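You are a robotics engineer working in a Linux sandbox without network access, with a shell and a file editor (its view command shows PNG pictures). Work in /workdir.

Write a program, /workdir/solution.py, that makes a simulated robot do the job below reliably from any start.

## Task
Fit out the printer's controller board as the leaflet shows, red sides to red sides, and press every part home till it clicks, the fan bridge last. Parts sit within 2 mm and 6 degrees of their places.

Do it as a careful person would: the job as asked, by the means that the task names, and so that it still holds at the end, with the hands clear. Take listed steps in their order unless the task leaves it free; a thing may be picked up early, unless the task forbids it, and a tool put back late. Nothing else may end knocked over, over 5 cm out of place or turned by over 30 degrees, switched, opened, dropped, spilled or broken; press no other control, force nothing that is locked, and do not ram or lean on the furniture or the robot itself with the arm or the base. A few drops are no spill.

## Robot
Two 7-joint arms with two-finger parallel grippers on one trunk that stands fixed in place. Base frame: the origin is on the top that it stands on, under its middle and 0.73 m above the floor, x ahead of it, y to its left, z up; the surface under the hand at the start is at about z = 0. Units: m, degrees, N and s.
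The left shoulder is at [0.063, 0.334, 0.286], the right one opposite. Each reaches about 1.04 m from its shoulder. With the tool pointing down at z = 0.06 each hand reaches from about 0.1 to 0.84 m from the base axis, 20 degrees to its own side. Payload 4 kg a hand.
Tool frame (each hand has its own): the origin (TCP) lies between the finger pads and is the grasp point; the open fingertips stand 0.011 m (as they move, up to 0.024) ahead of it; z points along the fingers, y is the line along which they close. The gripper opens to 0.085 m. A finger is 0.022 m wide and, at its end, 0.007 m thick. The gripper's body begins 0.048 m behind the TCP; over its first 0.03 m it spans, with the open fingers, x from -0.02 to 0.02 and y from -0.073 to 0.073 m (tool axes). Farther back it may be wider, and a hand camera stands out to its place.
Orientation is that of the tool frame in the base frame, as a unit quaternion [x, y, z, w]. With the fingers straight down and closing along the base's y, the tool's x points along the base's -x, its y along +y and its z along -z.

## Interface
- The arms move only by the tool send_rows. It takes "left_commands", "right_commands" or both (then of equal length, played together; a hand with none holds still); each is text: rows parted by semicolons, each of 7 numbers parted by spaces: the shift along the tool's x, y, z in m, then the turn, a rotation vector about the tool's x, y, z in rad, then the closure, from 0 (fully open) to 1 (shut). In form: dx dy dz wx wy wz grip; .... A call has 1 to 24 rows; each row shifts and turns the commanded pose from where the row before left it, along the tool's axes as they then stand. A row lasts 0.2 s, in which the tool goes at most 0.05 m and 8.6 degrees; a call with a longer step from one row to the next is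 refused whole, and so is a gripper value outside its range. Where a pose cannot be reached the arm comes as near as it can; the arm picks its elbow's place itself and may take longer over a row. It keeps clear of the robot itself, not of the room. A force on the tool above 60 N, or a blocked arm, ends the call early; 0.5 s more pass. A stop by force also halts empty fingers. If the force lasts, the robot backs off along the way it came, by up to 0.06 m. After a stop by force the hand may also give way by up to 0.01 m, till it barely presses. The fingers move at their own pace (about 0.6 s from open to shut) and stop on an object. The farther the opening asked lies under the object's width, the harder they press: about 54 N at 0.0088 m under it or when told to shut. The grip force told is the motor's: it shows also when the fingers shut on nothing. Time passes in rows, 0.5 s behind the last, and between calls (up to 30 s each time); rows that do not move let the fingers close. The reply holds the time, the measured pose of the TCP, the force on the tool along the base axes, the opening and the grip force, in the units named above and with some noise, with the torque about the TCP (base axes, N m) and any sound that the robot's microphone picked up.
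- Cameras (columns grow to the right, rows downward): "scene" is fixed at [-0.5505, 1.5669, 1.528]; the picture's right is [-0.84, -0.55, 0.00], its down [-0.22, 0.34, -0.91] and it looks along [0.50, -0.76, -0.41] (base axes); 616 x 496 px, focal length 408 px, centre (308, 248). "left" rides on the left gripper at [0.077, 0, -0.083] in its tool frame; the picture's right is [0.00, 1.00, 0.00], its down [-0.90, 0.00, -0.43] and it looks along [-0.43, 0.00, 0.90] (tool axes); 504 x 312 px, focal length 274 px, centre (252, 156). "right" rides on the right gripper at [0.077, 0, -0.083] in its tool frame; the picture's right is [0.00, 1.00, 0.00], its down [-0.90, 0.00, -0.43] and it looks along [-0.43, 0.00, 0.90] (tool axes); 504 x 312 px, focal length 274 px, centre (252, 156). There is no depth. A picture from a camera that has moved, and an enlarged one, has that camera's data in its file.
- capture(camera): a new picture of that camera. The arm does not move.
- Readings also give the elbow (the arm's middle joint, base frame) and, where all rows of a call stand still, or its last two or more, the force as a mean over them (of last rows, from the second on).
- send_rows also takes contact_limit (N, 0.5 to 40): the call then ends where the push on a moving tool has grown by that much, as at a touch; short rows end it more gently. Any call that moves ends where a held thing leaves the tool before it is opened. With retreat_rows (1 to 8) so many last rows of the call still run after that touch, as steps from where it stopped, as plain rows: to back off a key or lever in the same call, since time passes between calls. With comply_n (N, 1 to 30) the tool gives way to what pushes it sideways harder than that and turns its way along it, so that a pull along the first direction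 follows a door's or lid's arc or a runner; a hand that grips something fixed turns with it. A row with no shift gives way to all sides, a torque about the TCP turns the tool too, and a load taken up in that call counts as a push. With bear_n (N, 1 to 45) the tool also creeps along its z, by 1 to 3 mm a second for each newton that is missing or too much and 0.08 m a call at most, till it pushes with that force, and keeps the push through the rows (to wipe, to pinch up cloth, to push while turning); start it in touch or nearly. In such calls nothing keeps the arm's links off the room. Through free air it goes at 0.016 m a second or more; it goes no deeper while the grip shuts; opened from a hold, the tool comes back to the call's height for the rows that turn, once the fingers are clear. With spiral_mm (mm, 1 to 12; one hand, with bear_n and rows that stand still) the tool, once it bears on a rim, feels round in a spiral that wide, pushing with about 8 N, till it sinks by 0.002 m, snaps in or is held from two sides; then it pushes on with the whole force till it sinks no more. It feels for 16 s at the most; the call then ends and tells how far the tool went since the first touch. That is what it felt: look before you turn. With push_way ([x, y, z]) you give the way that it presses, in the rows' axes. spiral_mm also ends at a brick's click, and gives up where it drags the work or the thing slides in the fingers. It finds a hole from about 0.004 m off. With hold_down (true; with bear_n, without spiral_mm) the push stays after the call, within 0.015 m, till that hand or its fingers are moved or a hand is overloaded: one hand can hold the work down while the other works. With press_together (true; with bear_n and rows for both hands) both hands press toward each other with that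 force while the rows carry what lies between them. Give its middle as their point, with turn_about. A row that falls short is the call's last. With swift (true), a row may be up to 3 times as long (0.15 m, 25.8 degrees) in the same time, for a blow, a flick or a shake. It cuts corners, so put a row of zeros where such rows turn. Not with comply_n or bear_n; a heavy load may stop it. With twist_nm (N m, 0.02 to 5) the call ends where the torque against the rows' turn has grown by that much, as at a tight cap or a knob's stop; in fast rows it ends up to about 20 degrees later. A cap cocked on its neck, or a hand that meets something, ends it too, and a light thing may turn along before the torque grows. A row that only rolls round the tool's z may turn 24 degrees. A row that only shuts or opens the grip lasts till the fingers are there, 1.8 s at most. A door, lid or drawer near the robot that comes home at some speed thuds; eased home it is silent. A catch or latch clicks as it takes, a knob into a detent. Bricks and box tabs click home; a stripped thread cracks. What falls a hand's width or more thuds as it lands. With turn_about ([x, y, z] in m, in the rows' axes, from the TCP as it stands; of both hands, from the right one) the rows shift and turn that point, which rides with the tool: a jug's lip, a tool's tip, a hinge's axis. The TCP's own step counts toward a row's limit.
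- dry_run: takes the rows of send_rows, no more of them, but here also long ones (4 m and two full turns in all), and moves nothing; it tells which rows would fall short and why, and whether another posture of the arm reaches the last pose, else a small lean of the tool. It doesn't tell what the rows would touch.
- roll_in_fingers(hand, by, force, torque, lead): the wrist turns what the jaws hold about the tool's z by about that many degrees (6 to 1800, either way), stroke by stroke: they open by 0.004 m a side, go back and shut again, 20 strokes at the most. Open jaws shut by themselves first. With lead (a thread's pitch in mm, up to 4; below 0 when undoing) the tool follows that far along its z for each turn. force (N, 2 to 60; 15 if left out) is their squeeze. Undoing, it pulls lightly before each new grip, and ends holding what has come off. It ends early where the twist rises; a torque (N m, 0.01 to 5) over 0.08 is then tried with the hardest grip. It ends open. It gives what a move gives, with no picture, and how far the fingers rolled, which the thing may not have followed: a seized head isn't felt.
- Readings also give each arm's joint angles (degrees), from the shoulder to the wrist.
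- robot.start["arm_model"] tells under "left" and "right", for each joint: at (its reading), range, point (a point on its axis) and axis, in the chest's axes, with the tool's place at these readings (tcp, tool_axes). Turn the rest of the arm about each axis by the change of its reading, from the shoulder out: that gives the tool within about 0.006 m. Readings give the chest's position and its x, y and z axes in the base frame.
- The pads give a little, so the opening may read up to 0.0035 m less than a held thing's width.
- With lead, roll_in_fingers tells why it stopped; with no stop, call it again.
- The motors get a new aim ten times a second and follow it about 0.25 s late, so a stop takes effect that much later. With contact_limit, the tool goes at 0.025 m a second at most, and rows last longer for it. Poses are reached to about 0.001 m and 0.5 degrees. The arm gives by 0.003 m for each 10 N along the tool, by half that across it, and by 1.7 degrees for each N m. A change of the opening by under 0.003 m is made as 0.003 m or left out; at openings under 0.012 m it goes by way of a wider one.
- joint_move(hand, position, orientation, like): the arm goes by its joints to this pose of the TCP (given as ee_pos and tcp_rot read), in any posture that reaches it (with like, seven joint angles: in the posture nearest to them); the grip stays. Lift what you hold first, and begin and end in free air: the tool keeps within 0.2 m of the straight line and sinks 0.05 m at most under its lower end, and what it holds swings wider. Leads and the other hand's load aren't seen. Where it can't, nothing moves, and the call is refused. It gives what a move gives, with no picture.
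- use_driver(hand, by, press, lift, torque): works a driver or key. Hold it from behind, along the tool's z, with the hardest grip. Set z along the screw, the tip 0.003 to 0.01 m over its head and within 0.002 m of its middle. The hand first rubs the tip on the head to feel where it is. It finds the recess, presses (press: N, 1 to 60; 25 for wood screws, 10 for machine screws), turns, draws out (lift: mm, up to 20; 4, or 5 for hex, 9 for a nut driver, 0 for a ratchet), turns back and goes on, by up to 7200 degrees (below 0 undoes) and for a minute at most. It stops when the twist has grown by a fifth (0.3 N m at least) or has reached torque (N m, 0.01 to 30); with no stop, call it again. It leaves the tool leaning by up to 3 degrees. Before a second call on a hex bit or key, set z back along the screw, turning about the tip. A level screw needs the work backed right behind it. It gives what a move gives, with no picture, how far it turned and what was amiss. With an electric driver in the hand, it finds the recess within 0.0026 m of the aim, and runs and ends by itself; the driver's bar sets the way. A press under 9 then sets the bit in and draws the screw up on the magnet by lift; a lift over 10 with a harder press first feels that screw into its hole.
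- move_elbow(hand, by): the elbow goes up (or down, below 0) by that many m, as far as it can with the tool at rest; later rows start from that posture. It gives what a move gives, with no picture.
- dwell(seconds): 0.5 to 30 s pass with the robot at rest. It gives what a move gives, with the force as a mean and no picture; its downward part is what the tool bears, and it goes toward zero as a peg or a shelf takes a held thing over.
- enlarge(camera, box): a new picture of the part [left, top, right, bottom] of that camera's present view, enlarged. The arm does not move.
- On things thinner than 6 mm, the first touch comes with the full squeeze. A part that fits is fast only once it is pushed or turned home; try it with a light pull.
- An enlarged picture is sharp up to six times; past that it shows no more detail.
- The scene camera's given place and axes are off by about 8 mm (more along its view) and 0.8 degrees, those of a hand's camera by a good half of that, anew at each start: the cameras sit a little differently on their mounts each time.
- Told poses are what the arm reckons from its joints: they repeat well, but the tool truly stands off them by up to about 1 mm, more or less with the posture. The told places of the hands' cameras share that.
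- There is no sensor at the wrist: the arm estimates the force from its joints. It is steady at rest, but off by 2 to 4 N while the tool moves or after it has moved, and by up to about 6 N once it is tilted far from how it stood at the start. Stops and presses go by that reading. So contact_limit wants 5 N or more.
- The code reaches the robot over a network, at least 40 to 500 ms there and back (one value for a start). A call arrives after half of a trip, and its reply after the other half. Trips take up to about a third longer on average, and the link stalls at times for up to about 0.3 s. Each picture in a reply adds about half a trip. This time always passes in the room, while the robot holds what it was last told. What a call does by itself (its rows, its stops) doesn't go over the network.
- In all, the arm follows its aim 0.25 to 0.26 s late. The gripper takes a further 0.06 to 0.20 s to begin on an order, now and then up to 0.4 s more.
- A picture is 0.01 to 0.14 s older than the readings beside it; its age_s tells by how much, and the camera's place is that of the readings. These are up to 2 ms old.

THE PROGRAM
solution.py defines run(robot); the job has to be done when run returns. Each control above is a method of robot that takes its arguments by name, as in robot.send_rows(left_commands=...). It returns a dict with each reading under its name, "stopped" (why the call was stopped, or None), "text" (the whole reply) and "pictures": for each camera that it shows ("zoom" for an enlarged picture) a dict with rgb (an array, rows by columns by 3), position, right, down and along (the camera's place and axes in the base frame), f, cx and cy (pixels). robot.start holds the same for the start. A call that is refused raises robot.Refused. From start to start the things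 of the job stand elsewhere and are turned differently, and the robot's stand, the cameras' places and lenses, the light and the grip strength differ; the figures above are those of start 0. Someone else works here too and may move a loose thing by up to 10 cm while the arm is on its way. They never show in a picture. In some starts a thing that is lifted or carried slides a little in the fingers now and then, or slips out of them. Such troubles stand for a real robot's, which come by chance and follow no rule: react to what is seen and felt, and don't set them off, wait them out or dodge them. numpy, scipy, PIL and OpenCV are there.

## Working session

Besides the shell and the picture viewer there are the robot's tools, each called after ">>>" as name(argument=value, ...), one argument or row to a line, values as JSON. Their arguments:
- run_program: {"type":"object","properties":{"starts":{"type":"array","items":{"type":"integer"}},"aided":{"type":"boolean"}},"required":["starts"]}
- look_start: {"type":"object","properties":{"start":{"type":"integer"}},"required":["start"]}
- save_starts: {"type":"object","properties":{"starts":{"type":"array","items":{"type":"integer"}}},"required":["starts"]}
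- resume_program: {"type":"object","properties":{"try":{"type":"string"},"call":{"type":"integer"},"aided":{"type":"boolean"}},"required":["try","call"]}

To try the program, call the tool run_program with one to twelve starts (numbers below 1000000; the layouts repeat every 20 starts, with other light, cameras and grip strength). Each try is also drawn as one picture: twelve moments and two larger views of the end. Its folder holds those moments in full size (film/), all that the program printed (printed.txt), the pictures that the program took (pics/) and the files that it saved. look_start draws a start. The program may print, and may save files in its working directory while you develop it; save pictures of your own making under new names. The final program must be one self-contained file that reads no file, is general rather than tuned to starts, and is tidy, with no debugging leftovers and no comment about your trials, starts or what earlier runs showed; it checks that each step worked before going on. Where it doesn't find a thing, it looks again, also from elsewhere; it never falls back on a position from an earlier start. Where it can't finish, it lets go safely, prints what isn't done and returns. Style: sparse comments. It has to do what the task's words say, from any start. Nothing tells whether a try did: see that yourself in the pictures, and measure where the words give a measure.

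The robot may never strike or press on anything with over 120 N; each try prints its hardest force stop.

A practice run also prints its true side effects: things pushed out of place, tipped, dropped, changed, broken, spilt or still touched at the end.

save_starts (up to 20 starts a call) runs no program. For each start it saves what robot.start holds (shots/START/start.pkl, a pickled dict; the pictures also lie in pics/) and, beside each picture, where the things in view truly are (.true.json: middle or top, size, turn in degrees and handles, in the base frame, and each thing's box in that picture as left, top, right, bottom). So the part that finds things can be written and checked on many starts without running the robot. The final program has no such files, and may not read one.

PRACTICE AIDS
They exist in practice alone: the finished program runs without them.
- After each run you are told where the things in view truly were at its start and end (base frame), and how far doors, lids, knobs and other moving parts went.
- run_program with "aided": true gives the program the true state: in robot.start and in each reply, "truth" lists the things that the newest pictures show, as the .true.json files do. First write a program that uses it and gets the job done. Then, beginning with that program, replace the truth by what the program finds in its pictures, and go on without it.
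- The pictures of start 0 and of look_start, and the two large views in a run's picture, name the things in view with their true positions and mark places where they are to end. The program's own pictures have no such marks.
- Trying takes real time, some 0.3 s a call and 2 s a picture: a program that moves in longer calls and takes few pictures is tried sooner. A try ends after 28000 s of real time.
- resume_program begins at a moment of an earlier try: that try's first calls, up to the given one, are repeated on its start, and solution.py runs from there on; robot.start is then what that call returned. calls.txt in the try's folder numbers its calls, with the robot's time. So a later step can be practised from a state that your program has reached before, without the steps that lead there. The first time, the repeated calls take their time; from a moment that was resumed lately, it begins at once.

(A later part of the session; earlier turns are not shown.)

```bash
cd /workdir && cat dev/d_things.py dev/h_motion.py
```

```text
# ---------------------------------------------------------------- the things of the job (mm; red sides at -x, feet at z = 0)

def block(colour, x, y, half_x, half_y, z0, z1, chamfer=0.0):
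    return colour, x - half_x, x + half_x, y - half_y, y + half_y, z0, z1, chamfer


def driver_shape(sink, card):
    boxes = [block(card, 0, 0, 7.55, 10.15, 8.5, 10.15), block(sink, 0, 1, 4.75, 6.95, 10.15, 12.1), block("grey", 0, -8.2, 1.2, 1.2, 10.15, 11)]
    boxes += [block(sink, x, 1, 0.5, 6.95, 12.1, 22) for x in (-4.25, -1.42, 1.42, 4.25)]
    for x, colour in ((-6.35, "red"), (6.35, "black")):
        boxes += [block(colour, x, 0, 1.2, 10.15, *z) for z in ((6, 8.5), (10.15, 10.2))]
        boxes += [block("pin", x, (k - 3.5) * 2.54, 0.32, 0.32, 0, 6) for k in range(8)]
    return Shape(boxes, 0.9, blank=("grey",))


def fuse_shape(colour):
    blades = [block("metal", x, 0, 2.62, 0.4, 0, 6.55) for x in (-4.6, 4.6)]
    return Shape([block(colour, 0, 0, 9.1, 2.1, 6.55, 16.6, 0.26), block(colour, 0, 0, 9.45, 2.55, 16.6, 19, 0.4)] + blades, 0.7)


def board_shape():
    top = 11.6
    boxes = [block("navy", 0, 0, 79, 52, 0, top), block("black", 14, -8, 6.9, 6.9, top, 12.85),
             block("black", -20, -28, 12.5, 9.5, top, 21.95, 0.35), block("red", -34.5, -28, 2, 9.5, top, 21.95, 0.35),
             block("green", 18, -34, 12.4, 6, top, 23.3, 0.35), block("white", 56, -28, 6.4, 3.5, top, 21.5, 0.35)]
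    boxes += [block("black", -58, y, 11.4, 4.45, top, 21.25, 0.35) for y in (-14, -36)]
    for s in (-1, 1):
        boxes += [block("orange", 81.5 * s, 0, 1.5, 56, 0, 14.6, 0.9), block("orange", 0, 54.5 * s, 83, 1.5, 0, 14.6, 0.9),
                  block("orange", 91 * s, 0, 8, 9, 0, 4, 0.6), block("any", 92 * s, 0, 3.5, 3.5, 4, 6.5), block("any", 68 * s, 26, 3, 3, top, 23.6)]
    for x in (-42, -14, 14, 42):
        boxes += [block(colour, x + dx, 26, 2.2, 11.4, top, 20.7, 0.2) for dx, colour in ((-6.35, "red"), (6.35, "black"))]
        boxes += [block("white", x, 46, 6.6, 3.1, top, 17.6)]
    return Shape(boxes, 1.8)


TERMINALS = (-7.5, -2.5, 2.5, 7.5)
SHAPES = {
    "blue driver": driver_shape("blue", "purple"),
    "gold driver": driver_shape("gold", "green"),
    "red fuse": fuse_shape("red"),
    "blue fuse": fuse_shape("blue"),
    "relay": Shape([block("grey", 1.5, 0, 9.5, 7.95, 8, 30, 0.75), block("red", -9.5, 0, 1.5, 7.95, 8, 30, 0.75), block("gold", -6.5, 0, 0.4, 3.15, 0, 8)]
                   + [block("gold", 5, y, 2.45, 0.4, 0, 8) for y in (-4.25, 4.25)], 0.9),
    "plug": Shape([block("green", 0, 0, 10.5, 7.05, 8.4, 21.4, 0.65), block("green", 0, 0, 10.05, 3.48, 0, 8.4)]
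                  + [block("grey", x, 0, 1.5, 7.1, 13.9, 16.9) for x in TERMINALS] + [block("black", x, 0, 1.6, 1.6, 21.35, 21.45) for x in TERMINALS],
                  0.8, blank=("grey",), rings=[(x, 7.2 * s, 15.4, 1.72, 0, s, 0) for x in TERMINALS for s in (-1, 1)]),
    "stick": Shape([block("gold", 0, 0, 7.95, 3.72, 6.7, 36.9, 1.6), block("metal", 0, 0, 4.2, 1.3, 0, 6.7)], 0.9),
    "bridge": Shape([block("grey", 0, 0, 20, 20, 33, 43), block("grey", 0, 0, 74.5, 21, 30, 33)] + [block("black", x, 0, 6.4, 16.6, 0, 30) for x in (-68, 68)],
                    1.5, rings=[(0, 0, 43.05, 18.3, 0, 0, 1)]),
}
BOARD = board_shape()
HOLDERS = [
    Shape([block("white", 0, 0, 46, 75, 0, 5), block("white", 0, 55, 6.8, 3.8, 5, 16)]
          + [block("white", x, y, 9.3, 12, 5, 16) for x in (-24, 24) for y in (-48, 4)], 2.5),
    Shape([block("white", 0, 0, 46, 75, 0, 5), block("white", 0, 51, 12.9, 6.4, 5, 16), block("white", 0, -4, 12.4, 9.4, 5, 16)]
          + [block("white", x, -51, 10.8, 4.2, 5, 16) for x in (-26, 26)], 2.5),
]
LEAFLET = Shape([("any", 0, 150, -210, 210, 0, 282, 0)])
WALL = Shape([("any", 0, 150, -2400, 0, 0, 282, 0)])
NEIGHBOURS = Shape([("any", 150, 450, -400, 0, 0, 110, 0)])
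FEET = Shape([block("any", x, y, r * np.cos(a), r * np.sin(a), 0, top) for a in np.radians([20, 37, 53, 70])
              for x, y, r, top in ((60, -330, 48, 290), (60, 330, 48, 290), (0, 0, 47, 80))])
MAST = Shape([block("any", -5, 0, 90, 28, 80, 135)])

# What goes where on the board, in the leaflet's order: name, place of the part's foot, height of the socket's rim.
SEATS = [("blue driver", (-42, 26, 14.7), 20.7), ("blue driver", (-14, 26, 14.7), 20.7), ("blue driver", (14, 26, 14.7), 20.7),
         ("gold driver", (42, 26, 14.7), 20.7), ("red fuse", (-58, -14, 14.7), 21.25), ("blue fuse", (-58, -36, 14.7), 21.25),
         ("relay", (-20, -28, 14), 21.95), ("plug", (18, -34, 14.9), 23.3), ("stick", (56, -28, 14.8), 21.5), ("bridge", (0, 26, 11.6), 23.6)]
KEYED = ("blue driver", "gold driver", "relay")
# The fingers that put a part in keep above this level of it, those that hand it over keep below.
WAIST = {"blue driver": 12, "gold driver": 12, "red fuse": 13.7, "blue fuse": 13.7, "relay": 18, "plug": 13, "stick": 21, "bridge": 33.5}
HALF_TURN = pose(R=turn(UP, 180))


class Thing:
    def __init__(self, name, shape, T):
        self.name, self.shape, self.pose = name, shape, T
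        self.loose = name in SHAPES
        self.views = []

    @property
    def middle(self):
        return apply(self.pose, self.shape.middle)

# ---------------------------------------------------------------- moving the arms

class Trouble(Exception):
    """A step did not work out; the caller looks again and retries."""


def rows_between(start, goal, closure, step):
    d = inv(start) @ goal
    spin = untwist(d)[3:]
    n = int(max(1, np.ceil(np.linalg.norm(d[:3, 3]) / step), np.ceil(np.degrees(np.linalg.norm(spin)) / 8)))
    return [[*Rotation.from_rotvec(-spin * i / n).apply(d[:3, 3] / n), *spin / n, closure] for i in range(n)]


class Arms:
    """Both arms, their cameras, and the things that they have to keep clear of."""

    def __init__(self, robot):
        self.robot, self.reply = robot, robot.start
        self.closure = {h: 0.0 for h in HANDS}
        self.mount = {h: np.eye(4) for h in HANDS}
        self.gain = {h: white_balance(robot.start["pictures"][h]["rgb"]) for h in HANDS}
        self.held = {h: None for h in HANDS}
        self.things = []
        self.clicks = 0
        self.random = np.random.default_rng(0)

    def call(self, control, **arguments):
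        self.reply = {**self.reply, **getattr(self.robot, control)(**arguments)}
        self.clicks += sum("click" in line for line in self.reply["text"].splitlines())
        debug_reply(self, control, arguments)
        for hand in HANDS:
            if self.held[hand]:
                part, grasp = self.held[hand]
                part.pose = self.tool(hand) @ inv(grasp.local)
        return self.reply

    def tool(self, hand):
        return pose(self.reply[hand + "_ee_pos"], Rotation.from_quat(self.reply[hand + "_tcp_rot"]).as_matrix())

    def joints(self, hand):
        return np.radians(self.reply[hand + "_joint angles"])

    def opening(self, hand):
        return self.reply[hand + "_opening"]

    def send(self, hand, rows, **options):
        for i in range(0, len(rows), 24):
            text = "; ".join(" ".join(f"{v:.6f}" for v in row) for row in rows[i:i + 24])
            if self.call("send_rows", **{hand + "_commands": text}, **options)["stopped"]:
                break
        return self.reply["stopped"]

    def still(self, hand, count):
        return [[0, 0, 0, 0, 0, 0, self.closure[hand]]] * count

    def line(self, hand, goal, step=0.02, **options):
        """Straight move; gives the reason if it was stopped."""
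        return self.send(hand, rows_between(self.tool(hand), goal, self.closure[hand], step) + self.still(hand, 2), **options)

    def move(self, hand, goal, step=0.02, exact=False, **options):
        """Straight move that has to arrive."""
        for _ in range(4 if exact else 1):
            if self.line(hand, goal, step, **options):
                raise Trouble(f"the {hand} hand was stopped: {self.reply['stopped']}")
            if gap(self.tool(hand), goal) < 0.2 * MM and angle(self.tool(hand), goal) < 0.25:
                break
        if gap(self.tool(hand), goal) > 4 * MM:
            raise Trouble(f"the {hand} hand fell short")

    def set_opening(self, hand, width):
        self.closure[hand] = float(np.clip(1 - width / FULL_OPENING, 0, 1))
        self.send(hand, self.still(hand, 3))

    def gear(self, hand, opening=None, held=None):
        """Balls round a hand, its fingertips and its load."""
        opening = self.opening(hand) if opening is None else opening
        balls = np.r_[hand_balls(opening), [(0, s * (opening / 2 + 0.004), tip_reach(opening) - 0.012, 0.014) for s in (-1, 1)]]
        if held or self.held[hand]:
            part, grasp = held or self.held[hand]
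            half = np.ptp(part.shape.corners, axis=0) / 2
            along = np.array([max(half[0] - 0.015, 0), 0, 0])
            ends = apply(inv(grasp.local), [part.shape.middle - along, part.shape.middle + along])
            balls = np.r_[balls, chain(*ends, 5 if along[0] else 1, np.linalg.norm(half - along))]
        return balls

    def balls(self, hand):
        return arm_balls(hand, self.joints(hand), self.gear(hand))[0]

    def standing(self, *but):
        but = [*but, *(held[0] for held in self.held.values() if held)]
        return [t for t in self.things if t not in but]

    def clearance(self, hand, q, gear, things, other=True):
        """For rows of joint angles, the room to the table, the things and the robot itself."""
        balls = arm_balls(hand, q, gear)
        centres, radii = balls[:, 4:, :3].reshape(-1, 3), balls[:, 4:, 3].ravel()
        free = centres[:, 2] - radii
        for thing in things:
            local = apply(inv(thing.pose), centres)
            near = np.linalg.norm(local - thing.shape.middle, axis=1) - radii < thing.shape.radius + 0.04
            if near.any() and thing.name != "robot":
                free[near] = np.minimum(free[near], thing.shape.distance(local[near]) - radii[near])
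        gaps = [free.reshape(len(balls), -1).min(1), ball_gap(balls, np.r_[TRUNK, COLUMNS[COLUMNS[:, 1] * SIDE[hand] < 0]]),
                ball_gap(balls[:, 11:], COLUMNS), ball_gap(balls[:, 14:], balls[:, :5])]
        return np.min(gaps + ([ball_gap(balls, self.balls(OTHER[hand])) - 0.01] if other else []), 0)

    def choices(self, hand, goal, then=None, gear=None, other=True, but=None):
        """Good postures at a goal, the cheapest first; 'then' is a pose near by and an opening to which the hand goes on."""
        q, room = postures(hand, goal)
        index, things = np.flatnonzero(room > 5), self.standing(but)
        if len(index) and then:
            following, more = postures(hand, then[0])
            room = np.where(np.abs(following - q).max(1) < 1.0, np.minimum(room, more), -1)
            index = np.flatnonzero(room > 5)
            if len(index):
                index = index[self.clearance(hand, following[index], hand_balls(then[1]), things, False) > 0.003]
        if len(index):
            index = index[self.clearance(hand, q[index], self.gear(hand) if gear is None else gear, things, other) > 0.008]
        cost = np.abs(q - self.joints(hand)) @ JOINT_COST + 2.5 * np.abs(SWIVEL) + 15 / np.maximum(room, 1)
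        return [(cost[i], q[i]) for i in sorted(index, key=lambda i: cost[i])]

    def path_clear(self, hand, a, b):
        t = np.linspace(0, 1, 3 + int(np.abs(b - a) @ JOINT_COST / 0.05))
        q = a + (b - a) * t[:, None]
        tcp = forward(hand, q)[0][:, -1]
        along = np.clip((tcp - tcp[0]) @ unit(tcp[-1] - tcp[0]), 0, np.linalg.norm(tcp[-1] - tcp[0]))
        stray = np.linalg.norm(tcp - tcp[0] - along[:, None] * unit(tcp[-1] - tcp[0]), axis=1).max()
        if stray > 0.17 or tcp[:, 2].min() < min(tcp[0, 2], tcp[-1, 2]) - 0.04:
            return False
        free = self.clearance(hand, q, self.gear(hand), self.standing())
        travelled = np.abs(b - a) @ JOINT_COST * t
        needed = np.minimum(0.02, np.minimum(free[0] + 0.03 * travelled, free[-1] + 0.03 * travelled[::-1]) - 0.003)
        return bool((free >= needed).all())

    def route(self, hand, goal):
        """Joint waypoints from the present posture to a goal posture, or None."""
        start = self.joints(hand)
        if self.path_clear(hand, start, goal):
            return [goal]
        outward, inward = [], []
        for trial in range(80):
            share = self.random.choice([0, 1, self.random.uniform(0.1, 0.9)], p=[0.15, 0.15, 0.7])
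            via = start + (goal - start) * share + self.random.normal(0, 0.05 + 0.007 * trial, 7)
            via[1] -= np.sign(via[1]) * self.random.uniform(0, 0.4)
            via = np.clip(via, JOINT_MIN + 0.15, JOINT_MAX - 0.1)
            if self.clearance(hand, via, self.gear(hand), self.standing())[0] < 0.03:
                continue
            first, second = self.path_clear(hand, start, via), self.path_clear(hand, via, goal)
            if first and second:
                return [via, goal]
            for a, b in [(via, v) for v in inward[-3:] if first] + [(v, via) for v in outward[-3:] if second]:
                if self.path_clear(hand, a, b):
                    return [a, b, goal]
            outward += [via] * first
            inward += [via] * second
        return None

    def follow(self, hand, way, goal):
        for q in way:
            places, R = forward(hand, q)
            T = goal if q is way[-1] else pose(places[0, -1], R[0])
            self.call("joint_move", hand=hand, position=T[:3, 3].tolist(), like=np.degrees(q).tolist(),
                      orientation=Rotation.from_matrix(T[:3, :3]).as_quat().tolist())
            if self.reply["stopped"]:
                raise Trouble(f"the {hand} arm was stopped: {self.reply['stopped']}")

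    def travel(self, hand, goal, among=None, may_park=True):
        """Go to a pose through free air, in one of the given postures or any; the other arm makes way if it has to."""
        for _, q in (among or self.choices(hand, goal))[:4]:
            way = self.clearance(hand, q, self.gear(hand), [])[0] > 0 and self.route(hand, q)
            if way:
                try:
                    return self.follow(hand, way, goal)
                except self.robot.Refused as refusal:
                    debug("refused", refusal)
                    continue
        if not may_park:
            raise Trouble(f"no way for the {hand} arm")
        self.park(OTHER[hand])
        self.travel(hand, goal, among, may_park=False)

    def park(self, hand):
        """Take a hand out to its own side."""
        spot = np.array([0.3, 0.58 * SIDE[hand], 0.33])
        if np.linalg.norm(self.tool(hand)[:3, 3] - spot) < 0.02:
            return
        goals = [pose(spot, turn(UP, a) @ DOWN) for a in range(0, 360, 45)]
        for goal in sorted(goals, key=lambda T: min([c for c, _ in self.choices(hand, T)], default=99))[:3]:
            try:
                return self.travel(hand, goal, may_park=False)
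            except Trouble:
                continue
        raise Trouble(f"the {hand} arm cannot make way")
```

```bash
cd /workdir && cat dev/i_grasp.py dev/k_job.py dev/dbg.py
```

```text
# ---------------------------------------------------------------- choosing grasps

# Room at each finger on the way in, margin to other things, and the cost of making do with them.
CARE = [(4.5 * MM, 3 * MM, 0.0), (3 * MM, 1.5 * MM, 0.8), (1.8 * MM, 0.7 * MM, 2.5)]
PAD = 11 * MM
FINGER = np.array([(x, y, z) for x in np.linspace(-11, 11, 9) for y, z in ((0, 0), (3.5, 0), (7, 0), (7, -6), (7, -14), (7, -26))]
                  + [(x, y, z) for x in (-7, -2.5, 2.5, 7) for y, z in ((10, -7), (12.5, -12), (14.5, -19), (18, -26))]) * MM


class Grasp:
    """The tool's pose in the part's frame, the width held there, and the opening on the way in."""

    def __init__(self, local, width, opening, cost=0.0):
        self.local, self.width, self.opening, self.cost = local, width, opening, cost

    @property
    def level(self):
        """The highest level of the part that the fingertips come to."""
        return apply(self.local, (0, 0, tip_reach(self.width)))[2] + PAD * abs(self.local[2, 0])

    def both_ways(self):
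        return [self, Grasp(self.local @ HALF_TURN, self.width, self.opening, self.cost)]


class Ground:
    """Heights of the things round a point, widened by each margin."""
    CELL, HALF = 0.7 * MM, 0.075

    def __init__(self, things, point, part=None):
        count = int(2 * self.HALF / self.CELL)
        self.corner, eye = point[:2] - self.HALF, np.r_[point[:2], 10.0]
        cells = np.indices((count, count)).reshape(2, -1).T * self.CELL + self.corner
        rays, reach = np.c_[cells, np.zeros(len(cells))] - eye, np.ones(len(cells))
        for shape, T in nearby([t for t in things if t.shape is not MAST], point, 1.5 * self.HALF):
            reach = np.minimum(reach, shape.cast(apply(inv(T), eye), rays @ T[:3, :3]).min(0))
        height = np.float32(10 * (1 - reach)).reshape(count, count)
        disks = [cv2.getStructuringElement(cv2.MORPH_ELLIPSE, (2 * round(m / self.CELL) + 1,) * 2) for _, m, _ in CARE]
        self.heights = np.array([cv2.dilate(height, disk) for disk in disks] + [cv2.erode(height, disks[1])])
        if part:
            hovering = self.headroom(apply(part.pose, part.shape.corners), -1)
            self.heights += hovering if abs(hovering) < 1.5 * MM else 0

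    def headroom(self, points, level):
        i, j = np.moveaxis(np.clip((points[..., :2] - self.corner) / self.CELL + 0.5, 0, self.heights.shape[1] - 1).astype(int), -1, 0)
        return (points[..., 2] - self.heights[level][i, j]).min(-1)

    def fit(self, R, tips, widths):
        """For each place of the fingertips, the cost of the most careful level at which they fit, and that level's room."""
        cost, room = np.full(len(tips), np.inf), np.zeros(len(tips))
        for level, (side, _, price) in enumerate(CARE):
            finger = np.r_[FINGER + [0, side, 0], FINGER[FINGER[:, 1] == 0] + [0, min(side, 2 * MM), 0]]
            free = np.min([self.headroom((tips + s * widths[:, None] / 2 * R[:, 1])[:, None] + finger * [1, s, 1] @ R.T, level) for s in (-1, 1)], 0)
            here = np.where(free > 0.1 * MM, price + 0.3 * ramp(free, 2 * MM, 0), np.inf)
            cost, room = np.minimum(cost, here), np.where(here < cost, side, room)
        return cost, room


def tool_axes(axis, degrees):
    y = np.eye(3)[axis]
    z = turn(y, degrees) @ np.roll(y, 1)
    return np.array([np.cross(y, z), y, z]).T


@functools.cache
def pinches(shape, axis, degrees):
    """Ways to pinch a shape along one of its axes from one side: middles of the fingertips, widths, costs."""
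    R, cell = tool_axes(axis, degrees), max(0.6 * MM, shape.radius / 70)
    ranges = [[0.0] if k == axis else np.arange(shape.lo[:, k].min() + cell / 2, shape.hi[:, k].max(), cell) for k in range(3)]
    cells = np.stack(np.meshgrid(*ranges), -1).reshape(-1, 3)
    covered = ((cells[:, None] >= shape.lo) & (cells[:, None] <= shape.hi) | (np.arange(3) == axis)).all(2)
    flat, covered = cells[covered.any(1)] @ R, covered[covered.any(1)]
    sturdy = np.where((shape.hi - shape.lo).min(1) > 0.9 * MM, 1, 0.35)
    u, d = (a.reshape(-1, 1) for a in np.meshgrid(shape.middle @ R[:, 0] + np.arange(-16, 17) * MM, flat[:, 2].min() + np.arange(2.5, 25, 0.5) * MM))
    surely, maybe = ((np.abs(flat[:, 0] - u) < PAD + m) & (flat[:, 2] < d + m) for m in (-0.5 * MM, 0.9 * MM))
    faces, areas, middles = [], [], []
    for extent in (shape.hi[:, axis], -shape.lo[:, axis]):
        outer = np.where(covered, extent, -1)
        faces.append(np.where(maybe, outer.max(1), -1).max(1))
        touch = (surely & (outer.max(1) > faces[-1][:, None] - 0.6 * MM)) * sturdy[outer.argmax(1)]
        areas.append(touch.sum(1) * (cell / MM) ** 2 + 1e-6)
        middles.append(touch @ flat[:, [0, 2]] / (touch.sum(1)[:, None] + 1e-6))
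    tips, width, area = np.c_[u, (faces[0] - faces[1]) / 2, d] @ R.T, faces[0] + faces[1], np.minimum(*areas)
    cost = 40 / area + 0.03 * np.abs(middles[0][:, 0] - u[:, 0]) / MM + 0.3 * np.linalg.norm(middles[0] - middles[1], axis=1) / MM
    good = (area > 4) & (width < 0.06) & (width > 3 * MM)
    return tips[good], width[good], cost[good]


def lean(R):
    return np.degrees(np.arccos(np.clip(-R[2, 2], -1, 1)))


def grasps(part, places, most_lean=50, above=-np.inf, below=np.inf):
    """For each side, the best grasp between two levels of the part that fits at all the places (pose, ground); the cheapest first."""
    found = []
    for axis, degrees in itertools.product(range(3), range(0, 360, 15)):
        R = tool_axes(axis, degrees)
        leans = [lean(T[:3, :3] @ R) for T, _ in places]
        if sum(leans) > most_lean * len(places) ** 0.5 or max(leans) > most_lean or (below < np.inf and R[2, 2] < -0.01):
            continue
        tips, width, cost = pinches(part.shape, axis, degrees)
        keep = (tips[:, 2] - PAD * abs(R[2, 0]) > above) & (tips[:, 2] + PAD * abs(R[2, 0]) < below)
        tips, width, cost, room = tips[keep], width[keep], cost[keep] + sum((a / 30) ** 2 for a in leans), []
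        if not len(tips):
            continue
        for T, ground in places:
            price, side = ground.fit(T[:3, :3] @ R, apply(T, tips), width)
            cost, room = cost + price, room + [side]
        i = cost.argmin()
        if cost[i] < np.inf:
            found.append(Grasp(pose(tips[i] - tip_reach(width[i]) * R[:, 2], R), width[i], width[i] + 2 * room[0][i], cost[i]))
    return sorted(found, key=lambda g: g.cost)


def backed(T, distance):
    return T @ pose((0, 0, -distance))


def hands_apart(a, b):
    """Room between two grippers that hold the same part."""
    balls = [hand_balls(g.opening) for g in (a, b)]
    return ball_gap(*(np.c_[apply(g.local, B[:, :3]), B[:, 3]] for g, B in zip((a, b), balls)))

# ---------------------------------------------------------------- the job

APPROACH = 0.06


class Job(Eyes):

    def seat_poses(self, name, place):
        T = self.board.pose @ pose(np.array(place) * MM)
        return [T] if name in KEYED else [T, T @ HALF_TURN]

    def reaches(self, hand, part, T, grasp, loaded=False):
        """Postures above a grasp of a part at a pose: drawn back along the fingers, or lifted with the part."""
        goal = T @ grasp.local
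        start = shifted(goal, UP * (APPROACH + part.shape.radius / 2)) if loaded else backed(goal, APPROACH)
        gear = self.gear(hand, grasp.opening, (part, grasp) if loaded else None)
        return start, self.choices(hand, start, (goal, grasp.opening), gear, other=False, but=part)

    def takes(self, hand, part, seats, level):
        """Upright grasps above a level with which a hand can put the part in, each with its seat."""
        ground = Ground(self.standing(part), seats[0][:3, 3])
        return [(g, S) for S in seats for grasp in grasps(part, [(S, ground)], 5, above=level) if abs(grasp.local[1, 1]) > 0.9
                for g in grasp.both_ways() if self.reaches(hand, part, S, g, True)[1]]

    def plan(self, part, T, seats):
        """The best way to pick a part at a pose: cost, hand, grasp, and the seat if that hand puts it in itself."""
        others, waist = self.standing(part), WAIST[part.name] * MM
        here, there = (T, Ground(others, apply(T, part.shape.middle), Thing(part.name, part.shape, T))), Ground(others, seats[0][:3, 3])
        ways = [(g.cost, g, S) for S in seats for g in grasps(part, [here, (S, there)], 46)]
        ways += [(g.cost + 3, g, None) for g in grasps(part, [here], below=waist - 0.7 * MM)]
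        givers = [h for h in HANDS if self.takes(OTHER[h], part, seats, waist + 0.7 * MM)] if any(S is None for _, _, S in ways) else []
        found = []
        for cost, grasp, S in sorted(ways, key=lambda w: w[0]):
            if found and cost > min(f[0] for f in found):
                break
            for hand, g in itertools.product(givers if S is None else HANDS, grasp.both_ways()):
                there = [(0,)] if S is None else self.reaches(hand, part, S, g, True)[1]
                here = there and self.reaches(hand, part, T, g)[1]
                if here:
                    found.append((cost + 0.05 * (here[0][0] + there[0][0]) + (S is None and g.local[2, 0] > 0), hand, g, S))
        return min(found, key=lambda f: f[0], default=None)

    def open_to(self, hand, width):
        if 0.3 * MM < abs(self.opening(hand) - width) < 4 * MM:
            self.set_opening(hand, width + 9 * MM)
        self.set_opening(hand, width)

    def grip(self, hand, part, grasp, squeeze):
        self.set_opening(hand, grasp.width - squeeze)
        debug("grip", hand, grasp.width, self.opening(hand), self.reply[hand + "_gripper_force"])
        if not max(grasp.width - 4 * MM, 0.6 * MM) < self.opening(hand) < grasp.width + 1.5 * MM or self.reply[hand + "_gripper_force"] < 5:
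            self.set_opening(hand, grasp.opening)
            raise Lost(f"the {hand} hand did not get hold of the {part.name}")

    def measure(self, hand, views, wander=0.6):
        """See how the part sits in the fingers."""
        part, grasp = self.held[hand]
        T, support = self.locate(part, views, wander=wander)
        debug_fit("held", part, T, support, views)
        if support < 0.4:
            raise Trouble(f"the {part.name} is not in the {hand} hand as it should be")
        part.pose, grasp.local = T, inv(T) @ self.tool(hand)

    def close_up(self, hand, part):
        return self.picture(hand, part.middle, 0.015 + 1.9 * part.shape.radius)

    def pick(self, hand, part, grasp, squeeze):
        start, postures = self.reaches(hand, part, part.pose, grasp)
        self.open_to(hand, grasp.opening)
        self.travel(hand, start, postures)
        self.move(hand, backed(part.pose @ grasp.local, 0.035))
        view, others = self.close_up(hand, part), nearby(self.standing(part), part.middle, 0.05)
        T, _ = fit_edges(part.shape, part.pose, [view, *part.views], REACHES, (2, 2, 2, 4, 4, 4), others)
        support = fit_edges(part.shape, T, [view], (0.4, 0.3), (0.3, 0.3, 0.3, 1, 1, 1), others)[1]
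        debug_fit("pick", part, T, support, [view])
        if support < 0.4 or gap(T, part.pose) > 4 * MM:
            raise Lost(f"the {part.name} has moved")
        part.pose, goal = T, T @ grasp.local
        try:
            self.move(hand, backed(goal, 0.025), exact=True)
            self.move(hand, goal, 0.003, contact_limit=8)
            self.grip(hand, part, grasp, squeeze)
        except Trouble as trouble:
            self.line(hand, start)
            raise Lost(str(trouble))
        self.held[hand] = part, grasp
        self.move(hand, shifted(goal, 0.015 * UP), 0.005)
        self.move(hand, shifted(start, 0.015 * UP))
        self.measure(hand, [self.close_up(hand, part)])

    def meeting(self, giver, part, held, takes):
        """A pose in the air, low and off the board if it can be, at which both hands can hold the part."""
        taker, found = OTHER[giver], []
        for trial in range(2500):
            if len(found) >= 12 or (found and trial > 500):
                break
            take, seat = takes[trial % len(takes)]
            a, b = held.local[:3, 2], take.local[:3, 2]
            across = turn(UP, self.random.normal(0, 30)) @ turn((1, 0, 0), self.random.normal(0, 15)) @ [0, -SIDE[giver], 0]
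            roll = self.random.uniform(-180, 180) if a @ b < -0.8 else self.random.normal(0, 25)
            R = turn(across, roll) @ Rotation.align_vectors([across, -UP], [a - b, a + b + 0.01], [np.inf, 1])[0].as_matrix()
            H = pose(self.random.uniform((0.16, -0.2, 0.08), (0.36, 0.2, 0.2 + 0.0003 * min(trial, 800))), R)
            give = self.choices(giver, H @ held.local, (backed(H @ held.local, 0.08), held.opening), other=False)
            get = give and self.choices(taker, backed(H @ take.local, 0.09), (H @ take.local, take.opening), self.gear(taker, take.opening), other=False)
            for (c1, q1), (c2, q2) in itertools.product(give[:2], get[:2]):
                if ball_gap(arm_balls(giver, q1, self.gear(giver))[0], arm_balls(taker, q2, self.gear(taker, take.opening))[0]) > 0.02:
                    over_board = BOARD.distance(apply(inv(self.board.pose), H[None, :3, 3] * [1, 1, 0]))[0] < 0.04
                    found.append((0.3 * (c1 + c2) + 20 * H[2, 3] + 1.5 * over_board, H, take, seat, q1, q2))
                    break
        if not found:
            raise Trouble("the hands find no place to meet")
        debug("meeting", trial, len(found), min(found, key=lambda f: f[0])[1][:3, 3])
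        return min(found, key=lambda f: f[0])[1:]

    def hand_over(self, giver, seats):
        taker, (part, held) = OTHER[giver], self.held[giver]
        level = max(held.level + 1.3 * MM, (WAIST[part.name] + 0.7) * MM)
        takes = [(g, S) for g, S in self.takes(taker, part, seats, level) if hands_apart(held, g) > 0]
        if not takes:
            raise Trouble(f"the {part.name} cannot be handed over as it is held")
        H, take, seat, q1, q2 = self.meeting(giver, part, held, takes)
        self.travel(giver, H @ held.local, [(0, q1)])
        self.open_to(taker, take.opening)
        self.travel(taker, backed(H @ take.local, 0.09), [(0, q2)], may_park=False)
        try:
            self.move(taker, backed(part.pose @ take.local, 0.03))
            self.measure(giver, [self.close_up(h, part) for h in (taker, giver)])
            take.local[2, 3] += max(held.level + 1.2 * MM - take.level, 0)
            goal = part.pose @ take.local
            self.move(taker, backed(goal, 0.014), exact=True)
            self.move(taker, goal, 0.003, contact_limit=6)
            self.grip(taker, part, take, 9 * MM)
        except Trouble:
            self.line(taker, backed(self.tool(taker), 0.07))
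            raise
        self.held[giver], self.held[taker] = None, (part, take)
        self.set_opening(giver, held.width + 9 * MM)
        self.move(giver, backed(self.tool(giver), 0.03), 0.008)
        self.move(giver, backed(self.tool(giver), 0.05))
        self.measure(taker, [self.close_up(h, part) for h in (taker, giver)])
        return seat

    def insert(self, hand, seat, rim):
        (part, grasp), watcher = self.held[hand], OTHER[hand]
        start, postures = self.reaches(hand, part, seat, grasp, True)
        if not postures:
            raise Trouble(f"the {part.name} cannot be put in as it is held")
        self.park(watcher)
        self.travel(hand, start, postures)
        hover = shifted(seat, UP * (rim - seat[2, 3] + 3 * MM))
        self.move(hand, shifted(hover, 0.012 * UP) @ grasp.local)
        self.set_opening(watcher, FULL_OPENING)
        eye = apply(self.tool(hand), CAMERA[:3, 3]) - seat[:3, 3]
        azimuths = np.degrees(np.arctan2(eye[1], eye[0])) + np.array([70, 90, 115, 140, 220, 245, 270, 290])
        watching = any(self.face(watcher, hover[:3, 3], azimuths, lean, (0.24, 0.32, 0.42), self.board) is not None for lean in (55, 45))
        for _ in range(4):
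            self.move(hand, hover @ grasp.local, 0.005, exact=True, contact_limit=6)
            views = [self.picture(h, hover[:3, 3] + 0.003 * UP, 0.03 + 1.7 * part.shape.radius) for h in [hand] + [watcher] * watching]
            self.measure(hand, [self.register(view) for view in views], wander=0.2)
            debug("hover error", untwist(inv(hover) @ part.pose) * np.repeat([1000, 57.3], 3))
            if gap(part.pose, hover) < 0.3 * MM and angle(part.pose, hover) < 1.0:
                break
        self.move(hand, hover @ grasp.local, exact=True)
        clicks = self.clicks
        self.line(hand, seat @ grasp.local, 0.001, contact_limit=6)
        debug("touch", untwist(inv(seat) @ part.pose) * np.repeat([1000, 57.3], 3), self.reply[hand + "_wrist_force"], self.clicks - clicks)
        way = (-UP @ self.tool(hand)[:3, :3]).tolist()
        for force in (12, 22, 33, 45):
            self.send(hand, self.still(hand, 8), bear_n=force, push_way=way)
            debug("press", force, untwist(inv(seat) @ part.pose) * np.repeat([1000, 57.3], 3), self.reply[hand + "_wrist_force"], self.clicks - clicks)
            if self.clicks > clicks:
                break
        self.held[hand] = None
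        self.set_opening(hand, grasp.width + 6 * MM)
        self.move(hand, backed(self.tool(hand), 0.035), 0.008)
        views = [self.picture(h, seat[:3, 3] + 0.012 * UP, 0.03 + 1.7 * part.shape.radius) for h in [hand] + [watcher] * watching]
        part.pose = seat
        T, support = fit_edges(part.shape, seat, [self.register(view) for view in views], REACHES, (1, 1, 3, 3, 3, 3), nearby(self.standing(part), part.middle, 0.1), 0.2)
        debug_fit("seated", part, T, support, views)
        part.loose = False
        self.move(hand, backed(self.tool(hand), 0.04))

    def fit(self, name, place, rim):
        seats = self.seat_poses(name, place)
        parts = [t for t in self.things if t.loose and t.name == name]
        part = min(parts, key=lambda p: (self.plan(p, p.pose, seats) or [99])[0])
        self.inspect(part)
        plan = self.plan(part, part.pose, seats)
        if not plan:
            raise Trouble("no plan")
        cost, hand, grasp, seat = plan
        debug("plan", name, part.middle, round(cost, 1), hand, grasp.width, grasp.opening, lean(part.pose @ grasp.local), seat is None)
        self.park(OTHER[hand])
        self.pick(hand, part, grasp, 3 * MM if seat is None else 9 * MM)
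        if seat is None:
            seat, hand = self.hand_over(hand, seats), OTHER[hand]
        self.insert(hand, seat, self.board.pose[2, 3] + rim * MM)


def run(robot):
    job = Job(robot)
    job.set_up()
    for seat in SEATS:
        try:
            job.fit(*seat)
        except Trouble as trouble:
            print("TROUBLE", trouble)
            if any(job.held.values()):
                return

import pickle as _pickle, time as _time
np.set_printoptions(precision=3, suppress=True, linewidth=200)
_S = {"n": 0, "calls": 0, "t": 0.0}


def debug(*a):
    print(f"[{_S['calls']} {_S['t']:.0f}s]", *[round(float(x), 4) if isinstance(x, (float, np.floating)) else x for x in a])


def debug_reply(arms, control, arguments):
    _S["calls"] += 1
    _S["t"] = arms.reply["time_s"]
    if control in ("enlarge", "capture"):
        return
    lines = [l for l in arms.reply["text"].splitlines() if not l.startswith(("left_", "right_", "time_s", "chest", "truth", "sound: none"))]
    if lines and lines != _S.get("lines"):
        debug("  reply", control, {k: v for k, v in arguments.items() if k in ("hand", "contact_limit", "bear_n", "spiral_mm")}, " | ".join(lines)[:400])
    _S["lines"] = lines


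def _draw(v, shape, T, im=None):
    im = np.ascontiguousarray(v.rgb[:, :, ::-1]) if im is None else im
    if hasattr(shape, "points"):
        for u in v.project(apply(T, shape.points[shape.outline(apply(inv(T), v.pose[:3, 3]))])):
            if 0 <= u[0] < im.shape[1] - 1 and 0 <= u[1] < im.shape[0] - 1:
                im[int(round(u[1])), int(round(u[0]))] = (255, 255, 0)
    return im


def debug_fit(what, part, T, support, views):
    _S["n"] += 1
    if T is None:
        return debug(what, part.name, "no views")
    debug(f"#{_S['n']}", what, part.name, round(float(support), 2), "change", untwist(inv(part.pose) @ T) * np.repeat([1000, 57.3], 3))
    im = np.hstack([_draw(v, part.shape, T) for v in views])
    cv2.putText(im, f"{_S['n']} {what} {support:.2f}", (3, 14), 0, .5, (0, 255, 255), 1)
    cv2.imwrite(f"f{_S['n']:03d}_{what}.jpg", im)
    _pickle.dump((part.name, part.pose, T, [(v.hand, cv2.imencode(".png", v.rgb)[1], v.f, v.centre, v.pose, [(s.lo[0, 1] * 2, P) for s, P in v.fingers], v.gain) for v in views]), open(f"f{_S['n']:03d}.pkl", "wb"))


def debug_survey(job, views):
    _S["n"] += 1
    debug(f"#{_S['n']}", "survey", [(t.name, (t.middle * 1000).round().astype(int).tolist(), round(180 - lean(t.pose))) for t in job.things if t.loose or t.name in ("holder", "leaflet")])
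    ims = []
    for v in views[:4]:
        im = None
        for t in job.things:
            im = _draw(v, t.shape, t.pose, im)
        ims.append(im)
    ims += [0 * ims[0]] * (4 - len(ims))
    cv2.imwrite(f"f{_S['n']:03d}_survey.jpg", np.vstack([np.hstack(ims[:2]), np.hstack(ims[2:])]))
    _pickle.dump([(t.name, t.pose, t.loose, HOLDERS.index(t.shape) if t.name == "holder" else t.shape is MAST) for t in job.things], open(f"things{_S['n']:03d}.pkl", "wb"))
```

```bash
cd /workdir && cat dev/e_edges.py dev/f_colour.py
```

```text
# ---------------------------------------------------------------- pictures and edge fitting

PICTURE, FOCAL = np.array([504.0, 312.0]), 273.9


class View:
    """One picture of a hand's camera, with the fingers that may hide things in it."""

    def __init__(self, arms, hand, picture):
        self.hand, self.mounts, self.rgb, self.f = hand, arms.mount, picture["rgb"], picture["f"]
        self.centre = np.array([picture["cx"], picture["cy"]]) - 0.5
        self.size = np.array(self.rgb.shape[1::-1])
        axes = np.array([picture[k] for k in ("right", "down", "along")]).T
        self.told = pose(picture["position"], Rotation.from_matrix(axes).as_matrix())
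        self.fingers = [(finger_shape(arms.opening(h)), arms.tool(h)) for h in HANDS]
        self.gain, self.nudge = arms.gain[hand], np.zeros(6)
        self.smooth = cv2.GaussianBlur(np.sqrt(self.rgb.astype(np.float32) / 255), (0, 0), 0.9)

    @property
    def pose(self):
        return self.told @ self.mounts[self.hand]

    def project(self, points, camera=None):
        Q = apply(inv(self.pose if camera is None else camera), points)
        return self.f * Q[..., :2] / np.maximum(Q[..., 2:], 0.01) + self.centre

    def rays(self, pixels):
        xy = (np.asarray(pixels) - self.centre) / self.f
        return np.concatenate([xy, np.ones(xy.shape[:-1] + (1,))], -1) @ self.pose[:3, :3].T

    def on_level(self, pixels, z):
        eye, rays = self.pose[:3, 3], self.rays(pixels)
        return eye + rays * (z - eye[2]) / np.minimum(rays[..., 2:], -1e-3)

    def inside(self, pixels, border=0):
        return ((pixels >= border) & (pixels <= self.size - 1 - border)).all(-1)

    def hidden(self, points, others=()):
        eye, covered = self.pose[:3, 3], np.zeros(len(points), bool)
        for shape, T in [*self.fingers, *others]:
            covered |= shape.cast(apply(inv(T), eye), (points - eye) @ T[:3, :3]).min(0) < 0.997
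        return covered


def find_edges(view, camera, shape, T, reach, others):
    """Model edge samples, the planes through the camera in which the picture shows them, and their weights."""
    index = shape.outline(apply(inv(T), camera[:3, 3]))
    points = apply(T, shape.points[index])
    pixels, scale = view.project(points, camera), view.f / np.maximum(apply(inv(camera), points)[:, 2], 0.01)
    along = view.project(points + 1e-4 * shape.tangents[index] @ T[:3, :3].T, camera) - pixels
    keep = view.inside(pixels, 3) & (np.linalg.norm(along, axis=1) > 0.3e-4 * scale) & ~view.hidden(points, others)
    if not keep.any():
        return index[:0], np.zeros((0, 3)), np.zeros(0), 1.0
    index, pixels, along, scale = index[keep], pixels[keep], unit(along[keep]), np.median(scale[keep])
    across, span = along[:, ::-1] * [1, -1], int(max(3, np.ceil(2 * reach * scale)))
    steps = np.arange(-span - 1, span + 2)
    grids = [(pixels[:, None] + steps[:, None] * across[:, None] + t * along[:, None]).astype(np.float32) for t in (-1.5, 0, 1.5)]
    profile = sum(cv2.remap(view.smooth, g[..., 0], g[..., 1], cv2.INTER_LINEAR, borderMode=cv2.BORDER_REPLICATE) for g in grids) / 3
    slope, steps = np.linalg.norm(profile[:, 2:] - profile[:, :-2], axis=2), steps[2:-2]
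    peaks = slope[:, 1:-1] * ((slope[:, 1:-1] >= slope[:, :-2]) & (slope[:, 1:-1] >= slope[:, 2:]))
    rows, k = np.arange(len(index)), (np.sqrt(peaks) * np.exp(-0.5 * (steps / (reach * scale + 1)) ** 2)).argmax(1)
    a, b, c = slope[rows, k], slope[rows, k + 1], slope[rows, k + 2]
    offset = steps[k] + np.clip(0.5 * (a - c) / np.minimum(a - 2 * b + c, -1e-6), -0.5, 0.5)
    found = (pixels + offset[:, None] * across - view.centre) / view.f
    planes = unit(np.c_[across, -(across * found).sum(1)])
    return index, planes, np.clip((peaks[rows, k] - 0.015) / 0.07, 0, 1), 1 / scale


def fit_edges(shape, T, views, reaches, slack=(3, 3, 3, 15, 15, 15), others=(), wander=0.6, calibrate=False):
    """Refine a pose (slack in mm and degrees); gives it, as the first view has it, and the share of edges borne out."""
    stances = []
    for view in views:
        view.stance = next((i for i, S in enumerate(stances) if np.abs(S - view.told).max() < 0.001), len(stances))
        stances += [view.told] * (view.stance == len(stances))
    spread = np.r_[slack, [4, 4, 4, 0.6, 0.6, 0.6] * 2, np.tile(wander * np.repeat([1, 0.2], 3), len(stances))].reshape(-1, 6) * np.repeat([MM, np.pi / 180], 3)
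    spread[1:4] *= 1 if calibrate else 1e-3
    state, support = np.zeros_like(spread), 0.0
    for view in views if calibrate else ():
        state[3 + view.stance] = view.nudge
    for reach in np.array(reaches) * MM:
        H, g, good, seen = np.diag(spread.ravel() ** -2), (state / spread ** 2).ravel(), 0.0, 1e-9
        S = T @ twist(state[0])
        for view in views:
            blocks = [0, 1 + HANDS.index(view.hand), 3 + view.stance]
            camera = view.pose @ twist(state[blocks[1]] + state[blocks[2]])
            index, planes, weight, pixel = find_edges(view, camera, shape, S, reach, others)
            relative, local = inv(camera) @ S, shape.points[index]
            points, normals = apply(relative, local), planes @ relative[:3, :3]
            miss, own = (points * planes).sum(1), -np.c_[planes, np.cross(points, planes)]
            J = np.c_[normals @ twist(state[0])[:3, :3].T, np.cross(local, normals), own, own]
            good, seen = good + weight @ np.exp(-0.5 * (miss / (0.15 * MM + 0.5 * pixel)) ** 2), seen + len(index)
            weight = weight / (1 + (miss / (0.4 * reach + 0.4 * pixel)) ** 2) / (0.3 * MM + 1.5 * pixel + 0.5 * reach) ** 2
            columns = (6 * np.array(blocks)[:, None] + np.arange(6)).ravel()
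            H[np.ix_(columns, columns)] += J.T @ (J * weight[:, None])
            g[columns] += J.T @ (weight * miss)
        state, support = state - np.linalg.solve(H, g).reshape(-1, 6), good / seen
    if calibrate:
        for hand, change in zip(HANDS, state[1:3]):
            views[0].mounts[hand] = views[0].mounts[hand] @ twist(change)
    return T @ twist(state[0]), support


# ---------------------------------------------------------------- finding things by their colours

HUES = {"red": (1, 11), "orange": (26, 8), "gold": (46, 13), "green": (128, 26), "blue": (223, 16), "purple": (277, 22)}
LEVEL = np.array([1, 1, 0, 0, 0, 1])


def ramp(x, zero, one):
    return np.clip((x - zero) / (one - zero), 0, 1)


def white_balance(rgb):
    pixels = rgb.reshape(-1, 3) + 1.0
    plain = pixels[(np.ptp(pixels, axis=1) < 0.25 * pixels.max(1)) & (pixels.min(1) > 70) & (pixels.max(1) < 200)]
    return 1 / np.median(plain / plain.mean(1)[:, None], axis=0) if len(plain) else np.ones(3)


def memberships(rgb):
    """How well each pixel passes for each colour, allowing for glare and shade, and for the bare table."""
    top, low = rgb.max(2), rgb.min(2)
    hue = cv2.cvtColor(rgb, cv2.COLOR_RGB2HSV)[..., 0]
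    vivid = ramp((top - low) / (top + 25), 0.09, 0.24)
    plain, dark, bright = 1 - vivid, ramp(top, 60, 25), ramp(low, 185, 220)
    m = {name: vivid * np.exp(-0.5 * (((hue - mean + 180) % 360 - 180) / width) ** 2) for name, (mean, width) in HUES.items()}
    m["navy"] = np.maximum(plain, np.minimum(2 * m["blue"], 1) * ramp(top - low, 135, 95))
    for name in HUES:
        m[name] = np.maximum(np.minimum(1.3 * m[name], 1), plain * np.maximum(0.65 * bright, 0.5 * dark))
    m["white"] = plain * (0.5 * ramp(top, 50, 100) + 0.5 * ramp(top, 150, 200))
    m["grey"] = plain * (0.5 + 0.5 * ramp(top, 50, 90))
    m["black"] = np.maximum(dark, plain * (0.5 * ramp(top, 230, 170) + 0.5 * ramp(top, 110, 60)))
    m["metal"] = np.maximum(plain, 0.7)
    m["pin"] = np.maximum(m["gold"], 0.9 * plain)
    m["any"] = np.ones_like(top)
    return np.array([m[name] for name in COLOURS]), plain * (1 - bright) * (1 - 0.5 * dark)


class Scan:
    """What a view, or a window of it round a point, shows beyond the table and the things already known."""

    def __init__(self, view, things=(), point=None, half=0.03):
        self.view, self.eye = view, view.pose[:3, 3]
        low, high, self.cell = np.zeros(2, int), view.size, 0.0012
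        scale = view.f / np.linalg.norm(self.eye - (self.eye * [1, 1, 0] if point is None else point))
        if point is not None:
            low, high = (np.clip(view.project(point) + s * half * scale, 0, view.size).astype(int) for s in (-1, 1))
            self.cell = half / 70
        self.step = max(1, int(self.cell * scale + 0.5))
        self.corner, self.size, self.cell = low, (high - low) // self.step, self.step / scale
        high = low + self.size * self.step
        small = cv2.resize(view.rgb[low[1]:high[1], low[0]:high[0]], tuple(self.size), interpolation=cv2.INTER_AREA)
        self.rgb = (small * view.gain).astype(np.float32)
        self.member, self.known = memberships(self.rgb)
        self.rays = view.rays((np.indices(self.size).T + 0.5) * self.step + low - 0.5)
        self.depth, self.maps = np.full(small.shape[:2], 9.0), {}
        for shape, T in view.fingers + [(t.shape, t.pose) for t in things]:
            self.add(shape, T)

    def cells(self, pixels):
        return (pixels + 0.5 - self.corner) / self.step

    def add(self, shape, T):
        margin = int(np.ceil(1.1 * MM / self.cell))
        cells = self.cells(self.view.project(apply(T, shape.corners)))
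        x0, y0, x1, y1 = np.clip(np.r_[cells.min(0) - margin, cells.max(0) + margin + 1], 0, np.tile(self.size, 2)).astype(int)
        if x0 == x1 or y0 == y1:
            return
        box = np.s_[y0:y1, x0:x1]
        hits = shape.cast(apply(inv(T), self.eye), self.rays[box].reshape(-1, 3) @ T[:3, :3]).reshape(-1, y1 - y0, x1 - x0)
        colours = np.where(np.isfinite(hits.min(0)), np.array([COLOURS.index(c) for c in shape.colours])[hits.argmin(0)], -1)
        for c in np.unique(colours[colours >= 0]):
            near = cv2.dilate(np.uint8(colours == c), np.ones((2 * margin + 1,) * 2))
            self.known[box] = np.maximum(self.known[box], near * self.member[c][box])
        self.depth[box], self.maps = np.minimum(self.depth[box], hits.min(0)), {}

    def unexplained(self, point, hue):
        extra = np.maximum(self.member[COLOURS.index(hue)] - np.maximum(self.known, self.member[COLOURS.index("orange")]), 0)
        u, v = np.clip(self.cells(self.view.project(point)), 0, self.size - 1).astype(int)
        return cv2.GaussianBlur(extra, (0, 0), 3 * MM / self.cell)[v, u]

    def evidence(self, blur):
        if blur not in self.maps:
            sigma = max(0.3, blur * MM / self.cell)
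            self.maps[blur] = np.array([cv2.GaussianBlur(m - np.maximum(self.known, 0.5), (0, 0), sigma) for m in self.member])
        return self.maps[blur]

    def score(self, shape, poses, blur, count):
        """Area (mm2) in which a shape at each pose would explain the picture, less that in which it would not."""
        toward = np.einsum("nji,nj->ni", poses[:, :3, :3], self.eye - poses[:, :3, 3]) - shape.middle
        keys, which = np.unique((toward @ DIRECTIONS.T).argmax(1), return_inverse=True)
        points, colours, area = (np.array(a)[which] for a in zip(*(shape.look(k, count) for k in keys)))
        relative = inv(self.view.pose) @ poses
        Q = points @ relative[:, :3, :3].transpose(0, 2, 1) + relative[:, None, :3, 3]
        cells = self.cells(self.view.f * Q[..., :2] / np.maximum(Q[..., 2:], 0.01) + self.view.centre)
        u, v = (np.clip(cells[..., k], 0, self.size[k] - 1).astype(int) for k in (0, 1))
        seen = (np.abs(cells[..., 0] - u) < 1.5) & (np.abs(cells[..., 1] - v) < 1.5) & (Q[..., 2] < self.depth[v, u] + 0.004)
        return (self.evidence(blur)[colours, v, u] * seen).sum(1) * area


def search(shape, poses, scans, stages, random, free=1, count=100, settle=None):
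    """Hill climbing from many poses; stages are (kept, tries, mm, degrees). Gives poses and scores, the best first."""
    def rate(candidates, blur):
        return sum(scan.score(shape, candidates, blur, count) for scan in scans)

    for kept, tries, mm, degrees in stages:
        blur = 1.0 if mm > 1.5 else 0.3
        scores = rate(poses, blur)
        poses = poses[np.argsort(-scores)[:kept]]
        steps = random.normal(size=(len(poses), tries, 6)) * np.repeat([mm * MM, np.radians(degrees)], 3) * free
        steps *= np.linspace(0, 1.3, tries)[:, None] ** 0.5
        moved = np.repeat(poses[:, None], tries, 1)
        middle = moved[..., :3, :3] @ shape.middle + moved[..., :3, 3] + steps[..., :3]
        moved[..., :3, :3] = Rotation.from_rotvec(steps[..., 3:].reshape(-1, 3)).as_matrix().reshape(len(poses), tries, 3, 3) @ moved[..., :3, :3]
        moved[..., :3, 3] = middle - moved[..., :3, :3] @ shape.middle
        moved = settle(moved.reshape(-1, 4, 4)) if settle else moved.reshape(-1, 4, 4)
        scores = rate(moved, blur).reshape(len(poses), tries)
        poses, scores = moved[np.arange(len(poses)) * tries + scores.argmax(1)], scores.max(1)
    order = np.argsort(-scores)
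    return poses[order], scores[order]
```

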